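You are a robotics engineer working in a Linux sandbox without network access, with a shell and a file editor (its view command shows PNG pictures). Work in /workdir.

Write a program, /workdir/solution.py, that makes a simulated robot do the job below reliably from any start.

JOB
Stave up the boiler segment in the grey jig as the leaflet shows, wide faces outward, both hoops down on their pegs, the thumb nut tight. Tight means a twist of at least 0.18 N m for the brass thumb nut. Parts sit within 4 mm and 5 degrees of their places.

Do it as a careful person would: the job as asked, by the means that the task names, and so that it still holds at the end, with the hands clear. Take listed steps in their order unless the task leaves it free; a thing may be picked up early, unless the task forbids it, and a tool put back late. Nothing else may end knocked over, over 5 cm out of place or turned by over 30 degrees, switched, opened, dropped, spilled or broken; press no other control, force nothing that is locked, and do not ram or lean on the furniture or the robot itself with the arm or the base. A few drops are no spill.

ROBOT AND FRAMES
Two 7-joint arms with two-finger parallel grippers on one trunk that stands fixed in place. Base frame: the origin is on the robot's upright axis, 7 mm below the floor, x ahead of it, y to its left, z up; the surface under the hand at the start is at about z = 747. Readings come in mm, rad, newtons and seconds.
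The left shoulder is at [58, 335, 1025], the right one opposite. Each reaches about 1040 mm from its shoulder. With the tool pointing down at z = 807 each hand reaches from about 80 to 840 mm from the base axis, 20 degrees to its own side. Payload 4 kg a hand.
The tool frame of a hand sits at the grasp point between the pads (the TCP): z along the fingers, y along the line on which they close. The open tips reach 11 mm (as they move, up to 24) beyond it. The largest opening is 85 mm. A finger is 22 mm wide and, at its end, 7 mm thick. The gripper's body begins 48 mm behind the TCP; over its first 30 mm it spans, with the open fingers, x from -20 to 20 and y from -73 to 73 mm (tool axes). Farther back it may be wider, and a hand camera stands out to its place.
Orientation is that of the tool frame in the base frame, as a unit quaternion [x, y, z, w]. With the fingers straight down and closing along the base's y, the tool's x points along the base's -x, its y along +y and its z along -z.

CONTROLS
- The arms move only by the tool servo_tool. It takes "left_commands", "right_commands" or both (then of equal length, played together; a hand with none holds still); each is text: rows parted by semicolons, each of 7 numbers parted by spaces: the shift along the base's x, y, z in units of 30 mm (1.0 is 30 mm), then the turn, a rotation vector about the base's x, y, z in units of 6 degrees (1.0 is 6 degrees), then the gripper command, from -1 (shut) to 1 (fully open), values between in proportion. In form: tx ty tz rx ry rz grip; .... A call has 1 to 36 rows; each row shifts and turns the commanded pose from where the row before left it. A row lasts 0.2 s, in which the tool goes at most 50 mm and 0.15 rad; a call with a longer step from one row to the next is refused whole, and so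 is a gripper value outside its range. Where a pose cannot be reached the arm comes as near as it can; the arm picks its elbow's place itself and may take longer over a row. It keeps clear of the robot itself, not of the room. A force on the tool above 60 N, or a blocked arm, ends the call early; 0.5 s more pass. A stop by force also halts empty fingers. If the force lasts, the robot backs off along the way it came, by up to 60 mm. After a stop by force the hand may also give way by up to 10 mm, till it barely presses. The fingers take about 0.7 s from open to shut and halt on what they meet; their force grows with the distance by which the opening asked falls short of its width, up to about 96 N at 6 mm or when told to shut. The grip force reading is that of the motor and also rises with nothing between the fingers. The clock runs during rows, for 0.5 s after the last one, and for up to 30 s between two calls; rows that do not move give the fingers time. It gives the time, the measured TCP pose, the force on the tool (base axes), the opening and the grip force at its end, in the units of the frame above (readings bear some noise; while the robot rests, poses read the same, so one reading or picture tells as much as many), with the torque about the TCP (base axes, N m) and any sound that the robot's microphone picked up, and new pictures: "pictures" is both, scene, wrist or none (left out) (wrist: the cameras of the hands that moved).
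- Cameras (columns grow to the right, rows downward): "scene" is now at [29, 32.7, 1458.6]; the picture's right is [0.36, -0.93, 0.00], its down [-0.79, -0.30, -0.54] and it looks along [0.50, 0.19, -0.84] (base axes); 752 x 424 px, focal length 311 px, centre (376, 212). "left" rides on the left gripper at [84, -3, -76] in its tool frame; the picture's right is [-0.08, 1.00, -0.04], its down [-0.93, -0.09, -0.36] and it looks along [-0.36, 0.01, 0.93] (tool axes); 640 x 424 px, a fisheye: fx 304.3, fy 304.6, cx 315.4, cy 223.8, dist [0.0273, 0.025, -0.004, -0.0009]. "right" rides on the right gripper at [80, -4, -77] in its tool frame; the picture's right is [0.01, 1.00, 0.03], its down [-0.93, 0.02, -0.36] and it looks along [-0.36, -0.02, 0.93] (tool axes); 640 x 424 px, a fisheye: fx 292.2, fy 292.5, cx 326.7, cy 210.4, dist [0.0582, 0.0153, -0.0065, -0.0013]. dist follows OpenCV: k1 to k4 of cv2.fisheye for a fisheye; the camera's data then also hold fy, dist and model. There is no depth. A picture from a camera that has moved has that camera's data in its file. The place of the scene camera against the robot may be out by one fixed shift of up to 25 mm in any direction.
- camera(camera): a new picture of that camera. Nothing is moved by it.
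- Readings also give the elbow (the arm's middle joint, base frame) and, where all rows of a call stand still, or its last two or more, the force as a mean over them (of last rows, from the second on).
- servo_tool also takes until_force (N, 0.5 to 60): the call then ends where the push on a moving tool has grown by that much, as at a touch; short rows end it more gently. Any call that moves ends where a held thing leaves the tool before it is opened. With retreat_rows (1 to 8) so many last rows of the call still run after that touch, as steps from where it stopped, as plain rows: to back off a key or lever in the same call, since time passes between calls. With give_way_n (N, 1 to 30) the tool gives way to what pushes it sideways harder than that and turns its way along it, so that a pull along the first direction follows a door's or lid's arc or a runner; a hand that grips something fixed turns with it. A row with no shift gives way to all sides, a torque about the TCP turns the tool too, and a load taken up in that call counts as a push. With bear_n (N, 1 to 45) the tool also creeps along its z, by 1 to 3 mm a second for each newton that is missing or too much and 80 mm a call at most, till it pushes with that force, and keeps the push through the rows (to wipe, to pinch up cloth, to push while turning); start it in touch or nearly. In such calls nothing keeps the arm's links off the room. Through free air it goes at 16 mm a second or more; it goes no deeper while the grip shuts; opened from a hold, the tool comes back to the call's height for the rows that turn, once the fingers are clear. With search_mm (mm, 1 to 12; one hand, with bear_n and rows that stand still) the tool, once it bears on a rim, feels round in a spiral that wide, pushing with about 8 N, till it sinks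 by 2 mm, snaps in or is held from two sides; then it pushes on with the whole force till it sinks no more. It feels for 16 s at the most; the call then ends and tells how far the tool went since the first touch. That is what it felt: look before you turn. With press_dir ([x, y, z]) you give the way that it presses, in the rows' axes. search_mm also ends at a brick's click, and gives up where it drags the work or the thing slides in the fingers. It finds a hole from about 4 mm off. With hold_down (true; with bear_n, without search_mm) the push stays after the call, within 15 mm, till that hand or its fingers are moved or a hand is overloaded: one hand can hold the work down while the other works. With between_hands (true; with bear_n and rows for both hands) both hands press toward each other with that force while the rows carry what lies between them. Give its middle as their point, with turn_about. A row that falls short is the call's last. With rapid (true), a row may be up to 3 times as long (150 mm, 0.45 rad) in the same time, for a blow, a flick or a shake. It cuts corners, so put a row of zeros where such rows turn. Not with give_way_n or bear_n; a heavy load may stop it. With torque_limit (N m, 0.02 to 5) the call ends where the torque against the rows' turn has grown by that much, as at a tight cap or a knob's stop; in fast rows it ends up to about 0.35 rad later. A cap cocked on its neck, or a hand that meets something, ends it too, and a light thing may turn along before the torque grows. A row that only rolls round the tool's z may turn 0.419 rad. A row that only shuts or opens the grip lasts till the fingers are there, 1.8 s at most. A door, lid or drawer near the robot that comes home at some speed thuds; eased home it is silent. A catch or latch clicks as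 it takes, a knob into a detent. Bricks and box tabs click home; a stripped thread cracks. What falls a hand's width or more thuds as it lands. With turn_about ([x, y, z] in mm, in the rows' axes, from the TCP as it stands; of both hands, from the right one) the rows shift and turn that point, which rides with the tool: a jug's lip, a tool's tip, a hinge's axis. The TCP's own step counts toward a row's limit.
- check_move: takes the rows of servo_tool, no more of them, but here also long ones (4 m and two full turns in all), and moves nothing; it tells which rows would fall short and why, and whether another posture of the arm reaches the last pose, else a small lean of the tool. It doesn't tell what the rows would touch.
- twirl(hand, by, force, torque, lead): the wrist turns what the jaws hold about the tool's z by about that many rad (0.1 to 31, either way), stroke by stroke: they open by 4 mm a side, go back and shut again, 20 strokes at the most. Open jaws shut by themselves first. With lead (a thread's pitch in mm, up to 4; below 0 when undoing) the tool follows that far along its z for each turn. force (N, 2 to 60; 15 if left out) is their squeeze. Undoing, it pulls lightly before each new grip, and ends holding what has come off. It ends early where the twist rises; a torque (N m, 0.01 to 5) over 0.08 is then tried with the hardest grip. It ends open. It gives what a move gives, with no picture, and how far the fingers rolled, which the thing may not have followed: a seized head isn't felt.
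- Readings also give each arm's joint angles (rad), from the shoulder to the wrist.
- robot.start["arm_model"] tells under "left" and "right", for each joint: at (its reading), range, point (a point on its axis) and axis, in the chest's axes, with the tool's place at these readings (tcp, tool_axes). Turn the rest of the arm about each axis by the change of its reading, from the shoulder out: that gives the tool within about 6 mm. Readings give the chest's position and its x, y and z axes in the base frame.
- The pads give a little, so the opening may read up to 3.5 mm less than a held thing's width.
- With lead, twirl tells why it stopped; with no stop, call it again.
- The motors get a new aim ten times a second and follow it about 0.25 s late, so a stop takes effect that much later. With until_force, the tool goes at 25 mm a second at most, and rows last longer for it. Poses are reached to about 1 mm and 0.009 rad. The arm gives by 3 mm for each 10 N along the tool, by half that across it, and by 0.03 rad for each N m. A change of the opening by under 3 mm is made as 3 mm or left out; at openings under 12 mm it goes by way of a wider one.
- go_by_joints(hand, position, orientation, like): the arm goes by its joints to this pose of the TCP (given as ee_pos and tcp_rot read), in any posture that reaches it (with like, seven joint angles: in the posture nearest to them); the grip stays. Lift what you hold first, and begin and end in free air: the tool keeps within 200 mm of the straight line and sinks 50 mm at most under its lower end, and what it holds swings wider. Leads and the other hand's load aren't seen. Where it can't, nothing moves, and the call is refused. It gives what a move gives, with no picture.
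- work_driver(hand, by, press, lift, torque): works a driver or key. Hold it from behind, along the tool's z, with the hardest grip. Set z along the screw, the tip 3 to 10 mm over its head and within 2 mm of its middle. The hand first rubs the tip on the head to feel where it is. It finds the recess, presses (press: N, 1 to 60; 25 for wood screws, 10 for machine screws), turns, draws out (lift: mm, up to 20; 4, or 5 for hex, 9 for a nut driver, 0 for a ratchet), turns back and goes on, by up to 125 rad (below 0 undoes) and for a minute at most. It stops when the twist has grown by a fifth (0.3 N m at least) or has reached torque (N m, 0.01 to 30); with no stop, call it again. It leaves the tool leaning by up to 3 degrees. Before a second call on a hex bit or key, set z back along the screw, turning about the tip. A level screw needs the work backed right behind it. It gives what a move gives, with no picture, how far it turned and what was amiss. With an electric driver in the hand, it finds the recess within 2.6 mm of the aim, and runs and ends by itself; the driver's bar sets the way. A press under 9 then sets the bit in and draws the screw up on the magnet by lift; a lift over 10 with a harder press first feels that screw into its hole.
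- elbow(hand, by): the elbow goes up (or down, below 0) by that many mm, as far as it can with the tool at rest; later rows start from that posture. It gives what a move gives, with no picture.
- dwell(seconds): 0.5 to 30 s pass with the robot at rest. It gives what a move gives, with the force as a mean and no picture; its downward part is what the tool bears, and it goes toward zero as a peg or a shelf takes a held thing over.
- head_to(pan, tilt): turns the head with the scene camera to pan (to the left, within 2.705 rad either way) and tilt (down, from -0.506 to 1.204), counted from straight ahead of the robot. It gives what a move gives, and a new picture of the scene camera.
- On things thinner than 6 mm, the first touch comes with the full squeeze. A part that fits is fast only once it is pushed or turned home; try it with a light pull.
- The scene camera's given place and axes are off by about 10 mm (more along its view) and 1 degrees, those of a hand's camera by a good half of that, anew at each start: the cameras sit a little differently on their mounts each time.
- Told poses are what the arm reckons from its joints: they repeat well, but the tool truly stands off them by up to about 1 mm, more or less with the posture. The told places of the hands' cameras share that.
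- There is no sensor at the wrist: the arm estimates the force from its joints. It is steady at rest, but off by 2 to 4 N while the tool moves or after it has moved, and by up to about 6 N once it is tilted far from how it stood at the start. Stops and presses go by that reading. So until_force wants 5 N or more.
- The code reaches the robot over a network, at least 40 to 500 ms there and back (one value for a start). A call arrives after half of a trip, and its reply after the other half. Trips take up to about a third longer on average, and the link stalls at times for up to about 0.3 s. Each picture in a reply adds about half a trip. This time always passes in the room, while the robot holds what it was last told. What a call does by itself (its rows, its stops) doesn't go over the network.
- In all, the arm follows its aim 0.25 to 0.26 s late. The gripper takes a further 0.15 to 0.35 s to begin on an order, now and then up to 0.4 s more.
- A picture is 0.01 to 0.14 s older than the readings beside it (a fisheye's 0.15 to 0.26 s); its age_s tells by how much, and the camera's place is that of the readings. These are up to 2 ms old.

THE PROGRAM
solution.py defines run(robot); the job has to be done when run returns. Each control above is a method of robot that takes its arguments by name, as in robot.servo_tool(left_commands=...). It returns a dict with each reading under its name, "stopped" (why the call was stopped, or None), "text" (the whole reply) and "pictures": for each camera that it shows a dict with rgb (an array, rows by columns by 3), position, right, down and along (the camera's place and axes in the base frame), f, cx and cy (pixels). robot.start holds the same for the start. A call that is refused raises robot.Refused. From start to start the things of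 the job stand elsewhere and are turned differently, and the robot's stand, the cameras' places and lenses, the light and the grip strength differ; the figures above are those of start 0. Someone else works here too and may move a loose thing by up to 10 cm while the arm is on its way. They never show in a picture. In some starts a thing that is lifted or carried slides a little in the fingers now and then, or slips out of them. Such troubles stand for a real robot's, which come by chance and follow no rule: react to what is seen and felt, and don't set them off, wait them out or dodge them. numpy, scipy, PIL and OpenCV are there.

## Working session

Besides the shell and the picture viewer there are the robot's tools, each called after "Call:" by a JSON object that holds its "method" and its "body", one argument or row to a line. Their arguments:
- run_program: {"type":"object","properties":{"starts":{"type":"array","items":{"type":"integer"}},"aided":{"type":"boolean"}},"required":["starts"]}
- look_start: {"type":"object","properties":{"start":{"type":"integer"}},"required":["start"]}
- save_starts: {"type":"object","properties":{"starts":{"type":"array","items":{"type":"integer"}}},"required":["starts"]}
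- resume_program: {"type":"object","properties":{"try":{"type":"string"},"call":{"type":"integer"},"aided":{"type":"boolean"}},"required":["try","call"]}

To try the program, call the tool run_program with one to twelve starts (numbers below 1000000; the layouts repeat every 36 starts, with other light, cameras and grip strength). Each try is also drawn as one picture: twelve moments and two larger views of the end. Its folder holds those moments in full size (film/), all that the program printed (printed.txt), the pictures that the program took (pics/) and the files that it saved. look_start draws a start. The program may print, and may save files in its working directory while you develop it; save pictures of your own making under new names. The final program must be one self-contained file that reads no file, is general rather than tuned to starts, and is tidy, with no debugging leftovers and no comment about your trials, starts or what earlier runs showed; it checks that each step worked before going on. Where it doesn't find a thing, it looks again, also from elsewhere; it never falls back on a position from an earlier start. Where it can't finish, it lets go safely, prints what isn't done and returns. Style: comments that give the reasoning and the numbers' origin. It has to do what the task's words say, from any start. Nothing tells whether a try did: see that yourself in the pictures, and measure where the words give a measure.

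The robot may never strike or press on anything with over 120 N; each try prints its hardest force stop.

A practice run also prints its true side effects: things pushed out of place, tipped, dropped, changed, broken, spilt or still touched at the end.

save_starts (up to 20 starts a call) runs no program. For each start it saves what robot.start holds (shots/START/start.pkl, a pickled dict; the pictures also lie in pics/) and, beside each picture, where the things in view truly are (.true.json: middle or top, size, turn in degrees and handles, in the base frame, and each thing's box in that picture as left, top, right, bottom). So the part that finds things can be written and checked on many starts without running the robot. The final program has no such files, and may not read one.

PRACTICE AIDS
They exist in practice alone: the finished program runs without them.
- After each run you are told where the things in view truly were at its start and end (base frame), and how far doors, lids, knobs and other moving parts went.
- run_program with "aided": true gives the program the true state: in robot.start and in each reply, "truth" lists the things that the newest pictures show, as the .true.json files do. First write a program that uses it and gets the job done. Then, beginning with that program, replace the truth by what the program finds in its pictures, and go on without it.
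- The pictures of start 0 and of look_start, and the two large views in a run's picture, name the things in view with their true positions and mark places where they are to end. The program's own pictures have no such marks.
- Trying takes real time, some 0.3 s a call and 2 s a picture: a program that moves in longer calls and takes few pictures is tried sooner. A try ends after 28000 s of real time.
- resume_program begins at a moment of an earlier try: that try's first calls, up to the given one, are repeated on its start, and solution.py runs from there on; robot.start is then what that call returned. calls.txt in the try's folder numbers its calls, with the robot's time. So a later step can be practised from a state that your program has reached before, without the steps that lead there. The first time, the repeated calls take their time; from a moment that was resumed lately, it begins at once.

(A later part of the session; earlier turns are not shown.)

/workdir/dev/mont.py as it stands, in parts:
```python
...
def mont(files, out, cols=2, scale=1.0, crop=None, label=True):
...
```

View /tmp/a.png

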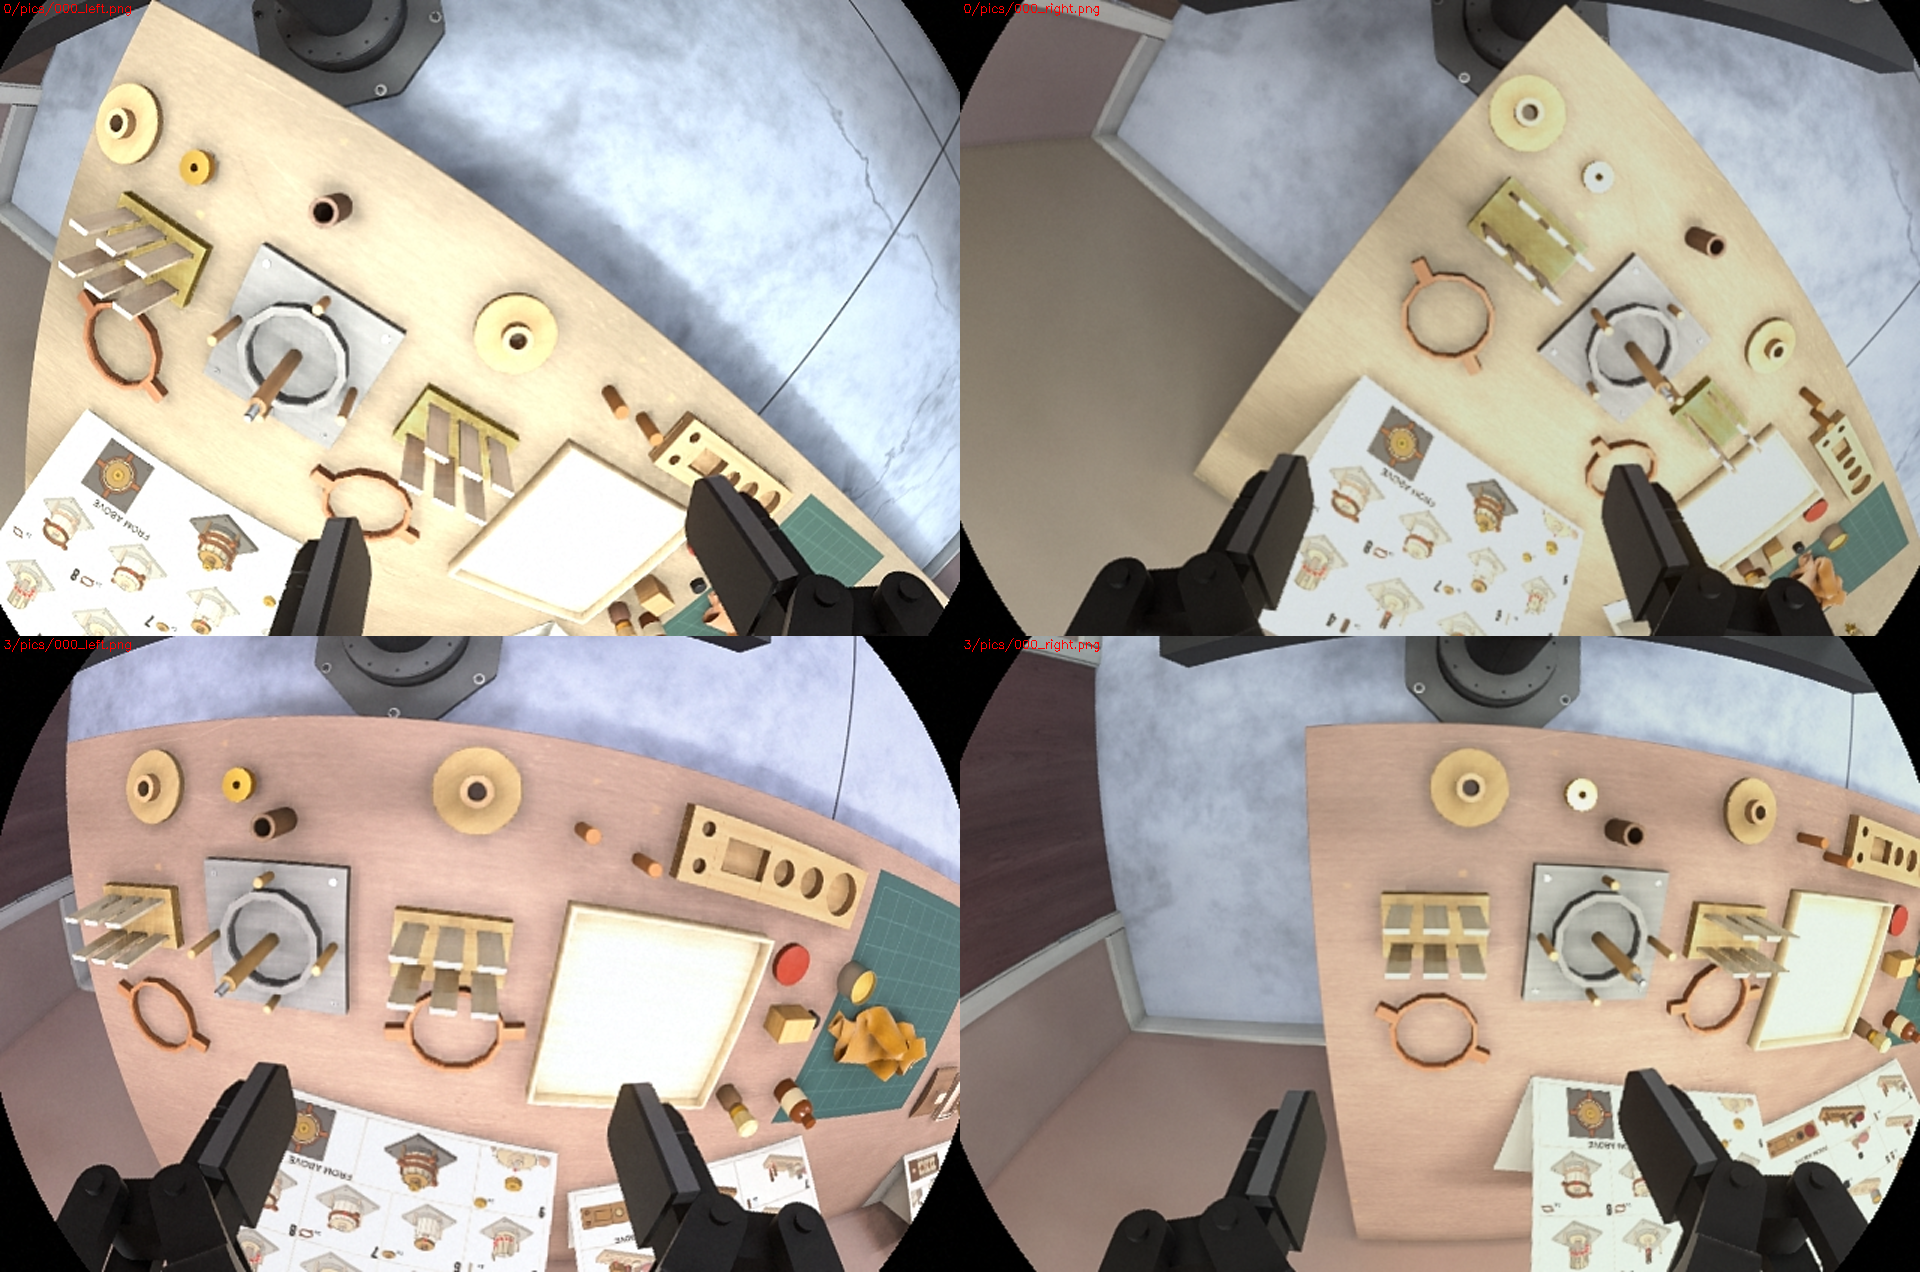

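View /tmp/b.png

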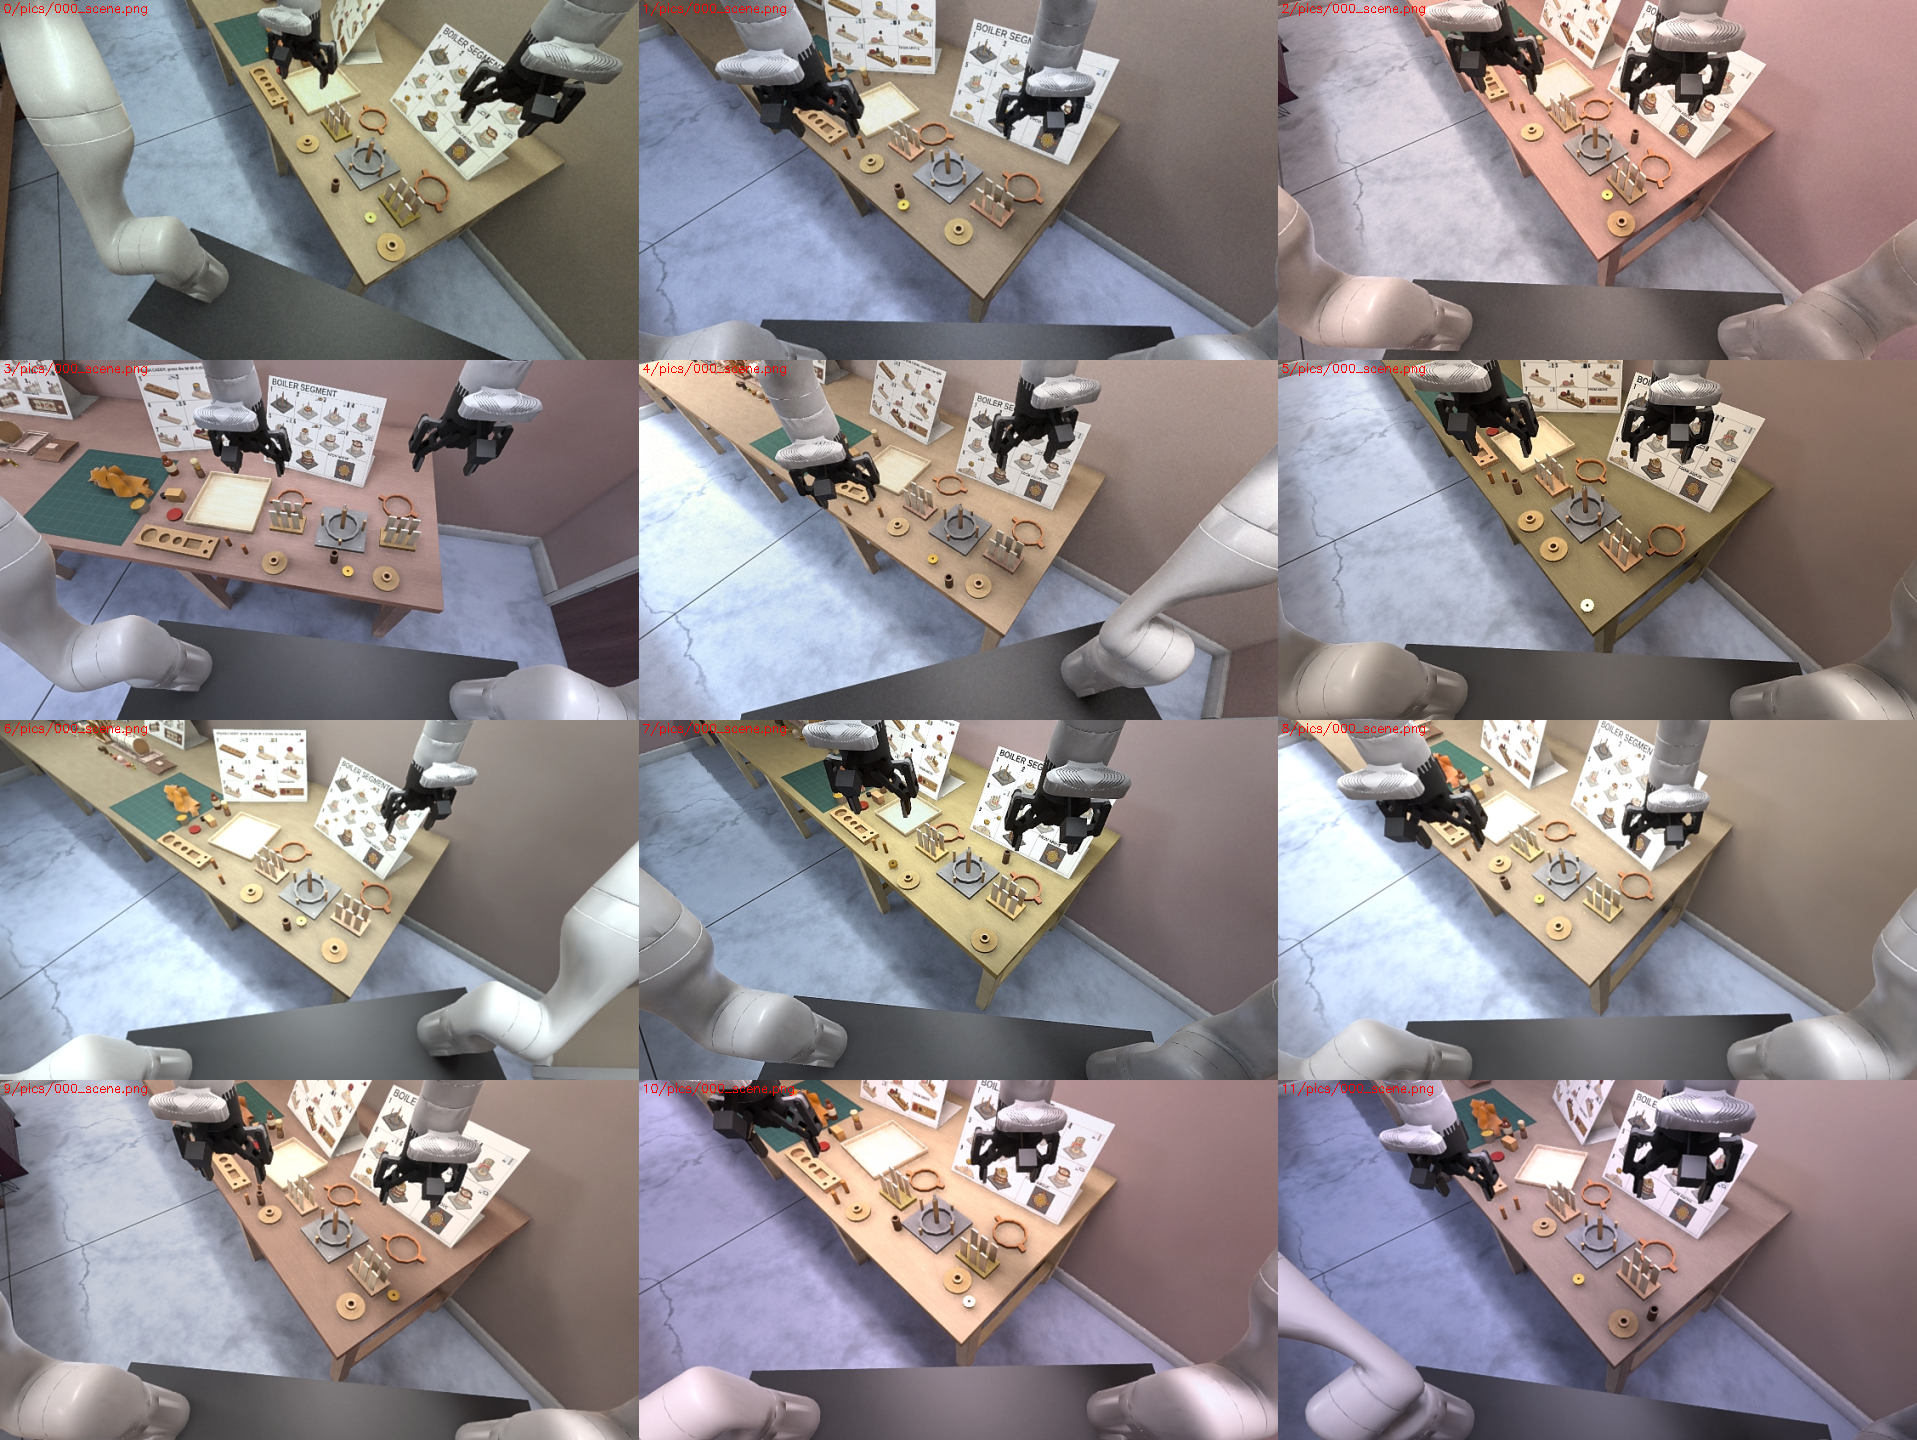

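```bash
cd /workdir; cat > dev/lib.py <<'E'
import numpy as np, cv2, pickle, json, glob
from scipy.spatial.transform import Rotation as Rot
class Cam:
    def __init__(s,p):
        s.p=np.array(p['position'],float); R=np.array([p['right'],p['down'],p['along']],float)
        u,_,vt=np.linalg.svd(R); s.R=u@vt
        s.fx=p['f']; s.fy=p.get('fy',p['f']); s.cx=p['cx']; s.cy=p['cy']
        s.k=np.array(p['dist']) if p.get('model')=='fisheye' else None
        s.rgb=p.get('rgb')
    def proj(s,P):
        P=np.asarray(P,float); q=(P-s.p)@s.R.T
        if s.k is None:
            return np.stack([s.cx+s.fx*q[...,0]/q[...,2],s.cy+s.fy*q[...,1]/q[...,2]],-1)
        r=np.hypot(q[...,0],q[...,1])+1e-12; t=np.arctan2(r,q[...,2]); t2=t*t
        d=t*(1+t2*(s.k[0]+t2*(s.k[1]+t2*(s.k[2]+t2*s.k[3]))))/r
        return np.stack([s.cx+s.fx*d*q[...,0],s.cy+s.fy*d*q[...,1]],-1)
    def ray(s,uv):
        uv=np.asarray(uv,float); x=(uv[...,0]-s.cx)/s.fx; y=(uv[...,1]-s.cy)/s.fy
        if s.k is None: q=np.stack([x,y,np.ones_like(x)],-1)
        else:
            d=np.hypot(x,y)+1e-12; t=d.copy()
            for _ in range(12):
                t2=t*t; t=t-(t*(1+t2*(s.k[0]+t2*(s.k[1]+t2*(s.k[2]+t2*s.k[3]))))-d)/(1+t2*(3*s.k[0]+t2*(5*s.k[1]+t2*(7*s.k[2]+t2*9*s.k[3]))))
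            q=np.stack([np.sin(t)*x/d,np.sin(t)*y/d,np.cos(t)],-1)
        q=q/np.linalg.norm(q,axis=-1,keepdims=True)
        return q@s.R
    def atz(s,uv,z):
        d=s.ray(uv); return s.p+d*((z-s.p[2])/d[...,2])[...,None]
def loadcam(png):
    p=json.load(open(png[:-4]+'.json')); p['rgb']=cv2.imread(png)[...,::-1].copy(); return Cam(p)
def tri(cams,uvs):
    A=np.zeros((3,3));b=np.zeros(3)
    for c,uv in zip(cams,uvs):
        d=c.ray(uv); M=np.eye(3)-np.outer(d,d); A+=M; b+=M@c.p
    return np.linalg.solve(A,b)
def truth(s):
    th={}
    for f in glob.glob(f'/workdir/shots/{s}/pics/*.true.json'):
        for t in json.load(open(f))['things']:
            th[(t['name'],tuple(t['centre']))]=t
    return list(th.values())
E
cd dev; python3 - <<'E'
from lib import *
c=loadcam('../shots/3/pics/000_scene.png')
for uv in [(316,129),(429,148),(402,198)]: print(c.atz(uv,741))
for z in (950,1000,1050): print(c.atz((316,20),z),c.atz((454,45),z))
for t in truth(3): print(t['name'],t['centre'])
d=pickle.load(open('../shots/3/start.pkl','rb')); print(d['text'])
E
```

```text
[760.28983    284.48266867 741.        ]
[713.03548128 -92.4708834  741.        ]
[512.55618468 -17.34978148 741.        ]
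[1029.06632847  303.49840455  950.        ] [ 931.89597053 -132.49042562  950.        ]
[ 930.55157561  274.3936422  1000.        ] [ 842.98113447 -118.52180028 1000.        ]
[ 832.03682274  245.28887984 1050.        ] [ 754.06629842 -104.55317495 1050.        ]
bossed former [362.0, 188.0, 754.0]
bossed former [347.0, -143.0, 754.0]
long spacer sleeve [391.0, 11.0, 767.0]
bevelled stave [490.0, 207.0, 789.0]
bevelled stave [488.0, 173.0, 789.0]
bevelled stave [485.0, 139.0, 789.0]
bevelled stave [531.0, 204.0, 789.0]
bevelled stave [529.0, 170.0, 789.0]
bevelled stave [527.0, 136.0, 789.0]
bevelled stave [467.0, -148.0, 789.0]
bevelled stave [465.0, -182.0, 789.0]
bevelled stave [462.0, -216.0, 789.0]
bevelled stave [508.0, -151.0, 789.0]
bevelled stave [506.0, -185.0, 789.0]
bevelled stave [504.0, -219.0, 789.0]
clamping hoop [603.0, 179.0, 748.0]
time_s: 0.0
left_ee_pos: [420.2, 185.1, 1065.2]
left_tcp_rot: [-0.001, 1.0, 0.0, -0.002]
left_contact_force: [0.0, 0.0, 0.0]
left_moment: [0.0, 0.0, 0.0]
left_gripper_width: 85.1
left_finger_force: 0.1
left_joint angles: [-0.398, 0.368, -1.093, 1.553, 0.326, 1.424, 2.424]
left_elbow: [191.0, 394.9, 1418.8]
right_ee_pos: [425.4, -174.6, 1102.5]
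right_tcp_rot: [0.0, 1.0, 0.0, 0.0]
right_contact_force: [0.0, 0.0, 0.0]
right_moment: [0.0, 0.0, 0.0]
right_gripper_width: 85.1
right_finger_force: 0.0
right_joint angles: [-0.377, 0.394, -1.162, 1.426, 0.363, 1.553, 2.379]
right_elbow: [202.1, -396.1, 1415.0]
chest position: [-0.1, 0.1, 1024.8]
chest axes: [[1.0, 0.0003, 0.0], [-0.0003, 1.0, 0.0], [0.0, 0.0, 1.0]]
head pan, tilt: [0.101, 1.031]
```

```bash
cd /workdir; cat > dev/mv.py <<'E'
import numpy as np, cv2, pickle
from scipy.spatial.transform import Rotation as Rot
class Arm:
    def __init__(s,robot,name):
        s.robot=robot; s.name=name; s.r=robot.start
        s.p=np.array(s.r[name+'_ee_pos']); s.R=Rot.from_quat(s.r[name+'_tcp_rot']); s.g=s.r[name+'_gripper_width']/42.5-1
        s.g=min(1,s.g)
        if s.r[name+'_finger_force']>15: s.g=-1
    def rows(s,p,R=None,g=None,v=45,w=0.14,hold=0):
        p=s.p if p is None else np.array(p,float); R=s.R if R is None else R
        if g is not None: s.g=float(np.clip(g/42.5-1,-1,1))
        d=p-s.p; rv=(R*s.R.inv()).as_rotvec()
        n=int(max(1,np.ceil(np.linalg.norm(d)/v),np.ceil(np.linalg.norm(rv)/w)))
        row=' '.join('%.5f'%x for x in [*(d/n/30),*(np.degrees(rv)/n/6),s.g])
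        s.p=p; s.R=R
        return [row]*n+['0 0 0 0 0 0 %.5f'%s.g]*hold
    def go(s,p=None,R=None,g=None,v=45,w=0.14,hold=0,**k):
        rows=s.rows(p,R,g,v,w,hold)
        pics=k.pop('pictures',None)
        for i in range(0,len(rows),36):
            kk=dict(k)
            if pics and i+36>=len(rows): kk['pictures']=pics
            s.r=s.robot.servo_tool(**{s.name+'_commands':';'.join(rows[i:i+36])},**kk)
        s.rep()
        return s.r
    def rep(s):
        r=s.r; n=s.name
        print(n,'t',r['time_s'],'cmd',s.p.round(1),'pos',r[n+'_ee_pos'],'rot err',np.degrees((Rot.from_quat(r[n+'_tcp_rot'])*s.R.inv()).as_rotvec()).round(2),'F',r[n+'_contact_force'],'M',r[n+'_moment'],'w',r[n+'_gripper_width'],r[n+'_finger_force'],'j7',r[n+'_joint angles'][6],r['stopped'])
    def sync(s):
        s.p=np.array(s.r[s.name+'_ee_pos']); s.R=Rot.from_quat(s.r[s.name+'_tcp_rot'])
def down(yaw,pitch=0):
    return Rot.from_euler('z',yaw,degrees=True)*Rot.from_euler('y',-pitch,degrees=True)*Rot.from_quat([0,1,0,0])
def look(arm,target,dist,yaw,pitch,**k):
    R=down(yaw,pitch); d=R.apply([-0.2,0,0.98])
    c=np.array(target)-d*dist
    return arm.go(c-R.apply([82,-3,-76]),R,hold=2,pictures='wrist',**k)
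E
cat dev/mv.py > solution.py; cat >> solution.py <<'E'
def run(robot):
    L=Arm(robot,'left'); Rr=Arm(robot,'right')
    Rr.go([400,-330,1100])
    r=look(L,[785,85,885],260,-7,60)
    print(r['text']); print(r.keys()); print(r.get('truth'))
    for dz in (-75,0,75):
        for dy in (-110,0,110):
            r=look(L,[785+dz*0.3+dy*0.12,85+dy,885+dz],165,-7,55)
    L.go([450,100,1050],down(0))
    for yaw in (-60,0,60):
        r=look(L,[505,-8,760],290,yaw,0); print(r.get('truth'))
    r=look(L,[505,-8,790],250,-30,45); print(r.get('truth'))
E
```

```text
(no output)
```

Call:
{"method": "run_program", "body": {
  "starts": [3],
  "aided": true
}}

```text
start 3: the program ran to its end; ended at 37 s after 16 calls; force stops 0; side effects: none; picture: runs/003_start3/film.png
truly, at the start (base frame, mm): bossed former middle [362.0, 188.0, 754.0], turned -53.0 degrees; bossed former middle [347.0, -143.0, 754.0], turned 135.0 degrees; long spacer sleeve middle [391.0, 11.0, 767.0], turned -138.0 degrees; bevelled stave middle [490.0, 207.0, 789.0], turned -94.0 degrees; bevelled stave middle [488.0, 173.0, 789.0], turned -94.0 degrees; bevelled stave middle [485.0, 139.0, 789.0], turned -94.0 degrees; bevelled stave middle [531.0, 204.0, 789.0], turned -94.0 degrees; bevelled stave middle [529.0, 170.0, 789.0], turned -94.0 degrees; bevelled stave middle [527.0, 136.0, 789.0], turned -94.0 degrees; bevelled stave middle [467.0, -148.0, 789.0], turned -94.0 degrees; bevelled stave middle [465.0, -182.0, 789.0], turned -94.0 degrees; bevelled stave middle [462.0, -216.0, 789.0], turned -94.0 degrees; bevelled stave middle [508.0, -151.0, 789.0], turned -94.0 degrees; bevelled stave middle [506.0, -185.0, 789.0], turned -94.0 degrees; bevelled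 stave middle [504.0, -219.0, 789.0], turned -94.0 degrees; clamping hoop middle [603.0, 179.0, 748.0], turned -86.0 degrees
truly, at the end (base frame, mm): bossed former middle [362.0, 188.0, 754.0], turned -53.0 degrees; bossed former middle [347.0, -143.0, 754.0], turned 135.0 degrees; long spacer sleeve middle [391.0, 11.0, 767.0], turned -138.0 degrees; bevelled stave middle [490.0, 207.0, 789.0], turned -94.0 degrees; bevelled stave middle [488.0, 173.0, 789.0], turned -94.0 degrees; bevelled stave middle [485.0, 139.0, 789.0], turned -94.0 degrees; bevelled stave middle [531.0, 204.0, 789.0], turned -94.0 degrees; bevelled stave middle [529.0, 170.0, 789.0], turned -94.0 degrees; bevelled stave middle [527.0, 136.0, 789.0], turned -94.0 degrees; bevelled stave middle [467.0, -148.0, 789.0], turned -94.0 degrees; bevelled stave middle [465.0, -182.0, 789.0], turned -94.0 degrees; bevelled stave middle [462.0, -216.0, 789.0], turned -94.0 degrees; bevelled stave middle [508.0, -151.0, 789.0], turned -94.0 degrees; bevelled stave middle [506.0, -185.0, 789.0], turned -94.0 degrees; bevelled stave middle [504.0, -219.0, 789.0], turned -94.0 degrees; clamping hoop middle [603.0, 179.0, 748.0], turned -86.0 degrees
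ilt': 0, 'foot_top_z': [742.0, 755.0]}]
left t 36.5 cmd [422.6  43.  932.1] pos [421.8, 42.6, 931.9] rot err [-0.11  0.24 -0.18] F [-0.1, -1.9, -1.6] M [0.15, -0.13, 0.13] w 85.1 0.1 j7 0.831 None
[{'name': 'bossed former', 'centre': [362.0, 188.0, 754.0], 'size': [77.0, 77.0, 25.0], 'yaw': -53.0, 'tilt': 0, 'foot_top_z': [741.0, 766.0]}, {'name': 'bossed former', 'centre': [347.0, -143.0, 754.0], 'size': [77.0, 77.0, 25.0], 'yaw': 135.0, 'tilt': 0, 'foot_top_z': [741.0, 766.0]}, {'name': 'long spacer sleeve', 'centre': [391.0, 11.0, 767.0], 'size': [25.0, 25.0, 51.0], 'yaw': -138.0, 'tilt': 0, 'foot_top_z': [741.0, 793.0]}, {'name': 'bevelled stave', 'centre': [490.0, 207.0, 789.0], 'size': [23.0, 5.0, 87.0], 'yaw': -94.0, 'tilt': 0, 'foot_top_z': [745.0, 832.0]}, {'name': 'bevelled stave', 'centre': [488.0, 173.0, 789.0], 'size': [23.0, 5.0, 87.0], 'yaw': -94.0, 'tilt': 0, 'foot_top_z': [745.0, 832.0]}, {'name': 'bevelled stave', 'centre': [485.0, 139.0, 789.0], 'size': [23.0, 5.0, 87.0], 'yaw': -94.0, 'tilt': 0, 'foot_top_z': [745.0, 832.0]}, {'name': 'bevelled stave', 'centre': [531.0, 204.0, 789.0], 'size': [23.0, 5.0, 87.0], 'yaw': -94.0, 'tilt': 0, 'foot_top_z': [745.0, 832.0]}, {'name': 'bevelled stave', 'centre': [529.0, 170.0, 789.0], 'size': [23.0, 5.0, 87.0], 'yaw': -94.0, 'tilt': 0, 'foot_top_z': [745.0, 832.0]}, {'name': 'bevelled stave', 'centre': [527.0, 136.0, 789.0], 'size': [23.0, 5.0, 87.0], 'yaw': -94.0, 'tilt': 0, 'foot_top_z': [745.0, 832.0]}, {'name': 'bevelled stave', 'centre': [467.0, -148.0, 789.0], 'size': [23.0, 5.0, 87.0], 'yaw': -94.0, 'tilt': 0, 'foot_top_z': [745.0, 832.0]}, {'name': 'bevelled stave', 'centre': [465.0, -182.0, 789.0], 'size': [23.0, 5.0, 87.0], 'yaw': -94.0, 'tilt': 0, 'foot_top_z': [745.0, 832.0]}, {'name': 'bevelled stave',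 'centre': [462.0, -216.0, 789.0], 'size': [23.0, 5.0, 87.0], 'yaw': -94.0, 'tilt': 0, 'foot_top_z': [745.0, 832.0]}, {'name': 'bevelled stave', 'centre': [508.0, -151.0, 789.0], 'size': [23.0, 5.0, 87.0], 'yaw': -94.0, 'tilt': 0, 'foot_top_z': [745.0, 832.0]}, {'name': 'bevelled stave', 'centre': [506.0, -185.0, 789.0], 'size': [23.0, 5.0, 87.0], 'yaw': -94.0, 'tilt': 0, 'foot_top_z': [745.0, 832.0]}, {'name': 'bevelled stave', 'centre': [504.0, -219.0, 789.0], 'size': [23.0, 5.0, 87.0], 'yaw': -94.0, 'tilt': 0, 'foot_top_z': [745.0, 832.0]}, {'name': 'clamping hoop', 'centre': [603.0, 179.0, 748.0], 'size': [147.0, 101.0, 13.0], 'yaw': -86.0, 'tilt': 0, 'foot_top_z': [742.0, 755.0]}]
```

```bash
cd /workdir; ls runs/003_start3 runs/003_start3/*/; grep -v '^\[{' runs/003_start3/printed.txt | cut -c1-300; cut -c1-200 runs/003_start3/calls.txt | head -5
```

```text
runs/003_start3:
calls.txt
film
film.png
pics
printed.txt
solution.py

runs/003_start3/film/:
00_0s.png
01_7s.png
02_7s.png
03_13s.png
04_18s.png
05_18s.png
06_24s.png
07_24s.png
08_30s.png
09_36s.png
10_36s.png
11_37s.png

runs/003_start3/pics/:
000_left.json
000_left.png
000_right.json
000_right.png
000_scene.json
000_scene.png
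002_left.json
002_left.png
003_left.json
003_left.png
005_left.json
005_left.png
006_left.json
006_left.png
007_left.json
007_left.png
009_left.json
009_left.png
010_left.json
010_left.png
011_left.json
011_left.png
013_left.json
013_left.png
014_left.json
014_left.png
017_left.json
017_left.png
018_left.json
018_left.png
020_left.json
020_left.png
021_left.json
021_left.png
right t 1.4 cmd [ 400. -330. 1100.] pos [399.4, -329.7, 1100.2] rot err [ 0.23 -0.11  0.11] F [0.2, 2.6, 1.8] M [-0.37, 0.24, -0.12] w 85.1 0.3 j7 2.887 None
left t 4.9 cmd [ 646.6  105.  1000.4] pos [646.8, 104.6, 1000.0] rot err [ 0.28  0.12 -0.12] F [1.2, -1.8, -0.3] M [0.07, 0.15, 0.31] w 85.1 0.2 j7 0.885 None
time_s: 4.9
left_ee_pos: [646.8, 104.6, 1000.0]
left_tcp_rot: [0.055, 0.865, -0.029, 0.498]
left_contact_force: [1.2, -1.8, -0.3]
left_mean force: [1.21, -1.97, -0.17]
left_moment: [0.07, 0.15, 0.31]
left_gripper_width: 85.1
left_finger_force: 0.2
left_joint angles: [0.072, 0.545, -0.648, 2.018, 2.152, 0.747, 0.885]
left_elbow: [275.0, 321.0, 1386.9]
right_ee_pos: [399.6, -329.5, 1100.1]
right_tcp_rot: [0.0, 1.0, -0.001, 0.0]
right_contact_force: [1.1, 3.4, -0.1]
right_mean force: [1.02, 3.36, -0.29]
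right_moment: [-0.48, 0.37, -0.31]
right_gripper_width: 85.1
right_finger_force: 0.1
right_joint angles: [-1.045, 0.241, -1.295, 1.592, 0.234, 1.485, 2.88]
right_elbow: [99.2, -417.0, 1435.2]
left joints allow a turn about the tool's z of: [3.316, -5.061]
chest position: [-0.1, 0.1, 1024.8]
chest axes: [[1.0, 0.0, 0.0], [0.0, 1.0, 0.0], [0.0, 0.0, 1.0]]
head pan, tilt: [0.101, 1.031]
dict_keys(['stopped', 'text', 'time_s', 'left_ee_pos', 'left_tcp_rot', 'left_contact_force', 'left_mean force', 'left_moment', 'left_gripper_width', 'left_finger_force', 'left_joint angles', 'left_elbow', 'right_ee_pos', 'right_tcp_rot', 'right_contact_force', 'right_mean force', 'right_moment', 'ri
left t 6.8 cmd [707.9 -16.9 899.3] pos [707.7, -16.9, 898.8] rot err [-0.15 -0.12  0.08] F [1.4, -0.6, -1.4] M [-0.03, -0.12, -0.03] w 85.1 0.1 j7 1.051 None
left t 8.6 cmd [721.1  93.1 899.3] pos [721.0, 93.2, 899.1] rot err [-0.25 -0.12  0.02] F [-0.2, -3.6, -0.9] M [0.25, -0.18, 0.53] w 85.1 0.0 j7 0.925 None
left t 10.3 cmd [734.3 203.1 899.3] pos [734.1, 203.7, 898.4] rot err [ 0.07 -0.03 -0.33] F [0.9, -1.3, -0.5] M [0.08, -0.02, 0.23] w 85.1 0.1 j7 0.848 None
left t 12.6 cmd [730.4 -16.9 974.3] pos [729.8, -16.9, 974.4] rot err [ 0.28  0.11 -0.23] F [-0.5, 0.9, -1.4] M [-0.16, -0.16, -0.09] w 85.1 0.0 j7 1.347 None
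left t 14.3 cmd [743.6  93.1 974.3] pos [742.9, 93.0, 974.3] rot err [ 0.17 -0.04 -0.28] F [0.2, -1.8, -1.6] M [0.05, -0.29, 0.24] w 85.1 0.1 j7 1.223 None
left t 16.1 cmd [756.8 203.1 974.3] pos [756.3, 203.4, 974.1] rot err [ 0.07 -0.03 -0.33] F [0.6, -1.5, -1.1] M [0.11, -0.13, 0.16] w 85.1 0.0 j7 1.127 None
left t 18.4 cmd [ 752.9  -16.9 1049.3] pos [751.8, -17.1, 1048.9] rot err [ 0.28  0.11 -0.23] F [-0.3, -0.2, 0.0] M [-0.01, 0.01, 0.04] w 85.1 0.1 j7 1.693 None
left t 20.1 cmd [ 766.1   93.1 1049.3] pos [765.1, 93.1, 1049.2] rot err [ 0.01 -0.03  0.02] F [1.0, -3.3, -0.4] M [0.24, -0.02, 0.35] w 85.1 0.1 j7 1.686 None
left t 21.9 cmd [ 779.3  203.1 1049.3] pos [778.5, 203.2, 1049.7] rot err [ 0.06 -0.03 -0.08] F [-0.6, -0.5, -2.0] M [0.04, -0.31, 0.04] w 85.1 0.0 j7 1.803 None
left t 24.4 cmd [ 450.  100. 1050.] pos [448.8, 100.2, 1050.1] rot err [ 0.   -0.23 -0.34] F [1.6, -0.9, -0.6] M [0.15, 0.19, 0.16] w 85.1 0.1 j7 2.203 None
left t 27.0 cmd [519.6 -27.3 968.2] pos [518.6, -26.7, 967.9] rot err [-0.2   0.11 -0.1 ] F [1.9, -1.0, -0.3] M [0.11, 0.23, 0.1] w 85.1 0.0 j7 3.065 None
left t 29.8 cmd [529.   -5.  968.2] pos [528.5, -4.9, 968.5] rot err [ 0.11  0.   -0.11] F [0.0, 0.7, -1.4] M [-0.13, -0.13, -0.01] w 85.1 0.1 j7 2.129 None
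left t 32.5 cmd [514.4  14.3 968.2] pos [513.8, 14.6, 968.4] rot err [ 0.16 -0.04 -0.16] F [0.3, -0.7, 0.1] M [0.2, -0.06, 0.04] w 85.1 0.1 j7 1.171 None
left t 36.5 cmd [422.6  43.  932.1] pos [421.8, 42.6, 931.9] rot err [-0.11  0.24 -0.18] F [-0.1, -1.9, -1.6] M [0.15, -0.13, 0.13] w 85.1 0.1 j7 0.831 None
1 1.4 s servo_tool
2 4.9 s servo_tool
3 6.8 s servo_tool
4 8.6 s servo_tool
5 10.3 s servo_tool
```

```bash
cd /workdir; python3 - <<'E'
import cv2,glob,sys
sys.path.insert(0,'dev'); from mont import mont
fs=sorted(glob.glob('runs/003_start3/pics/0*_left.png'))[1:]
mont([cv2.imread(f)[::-1,::-1].copy() for f in fs[:1]],'/tmp/a.png',1,2.5)
mont([cv2.imread(f)[::-1,::-1].copy() for f in fs[1:10][::-1]],'/tmp/b.png',3,1)
mont([cv2.imread(f)[::-1,::-1].copy() for f in fs[10:]],'/tmp/c.png',2,1.5)
E
```

```text
(no output)
```

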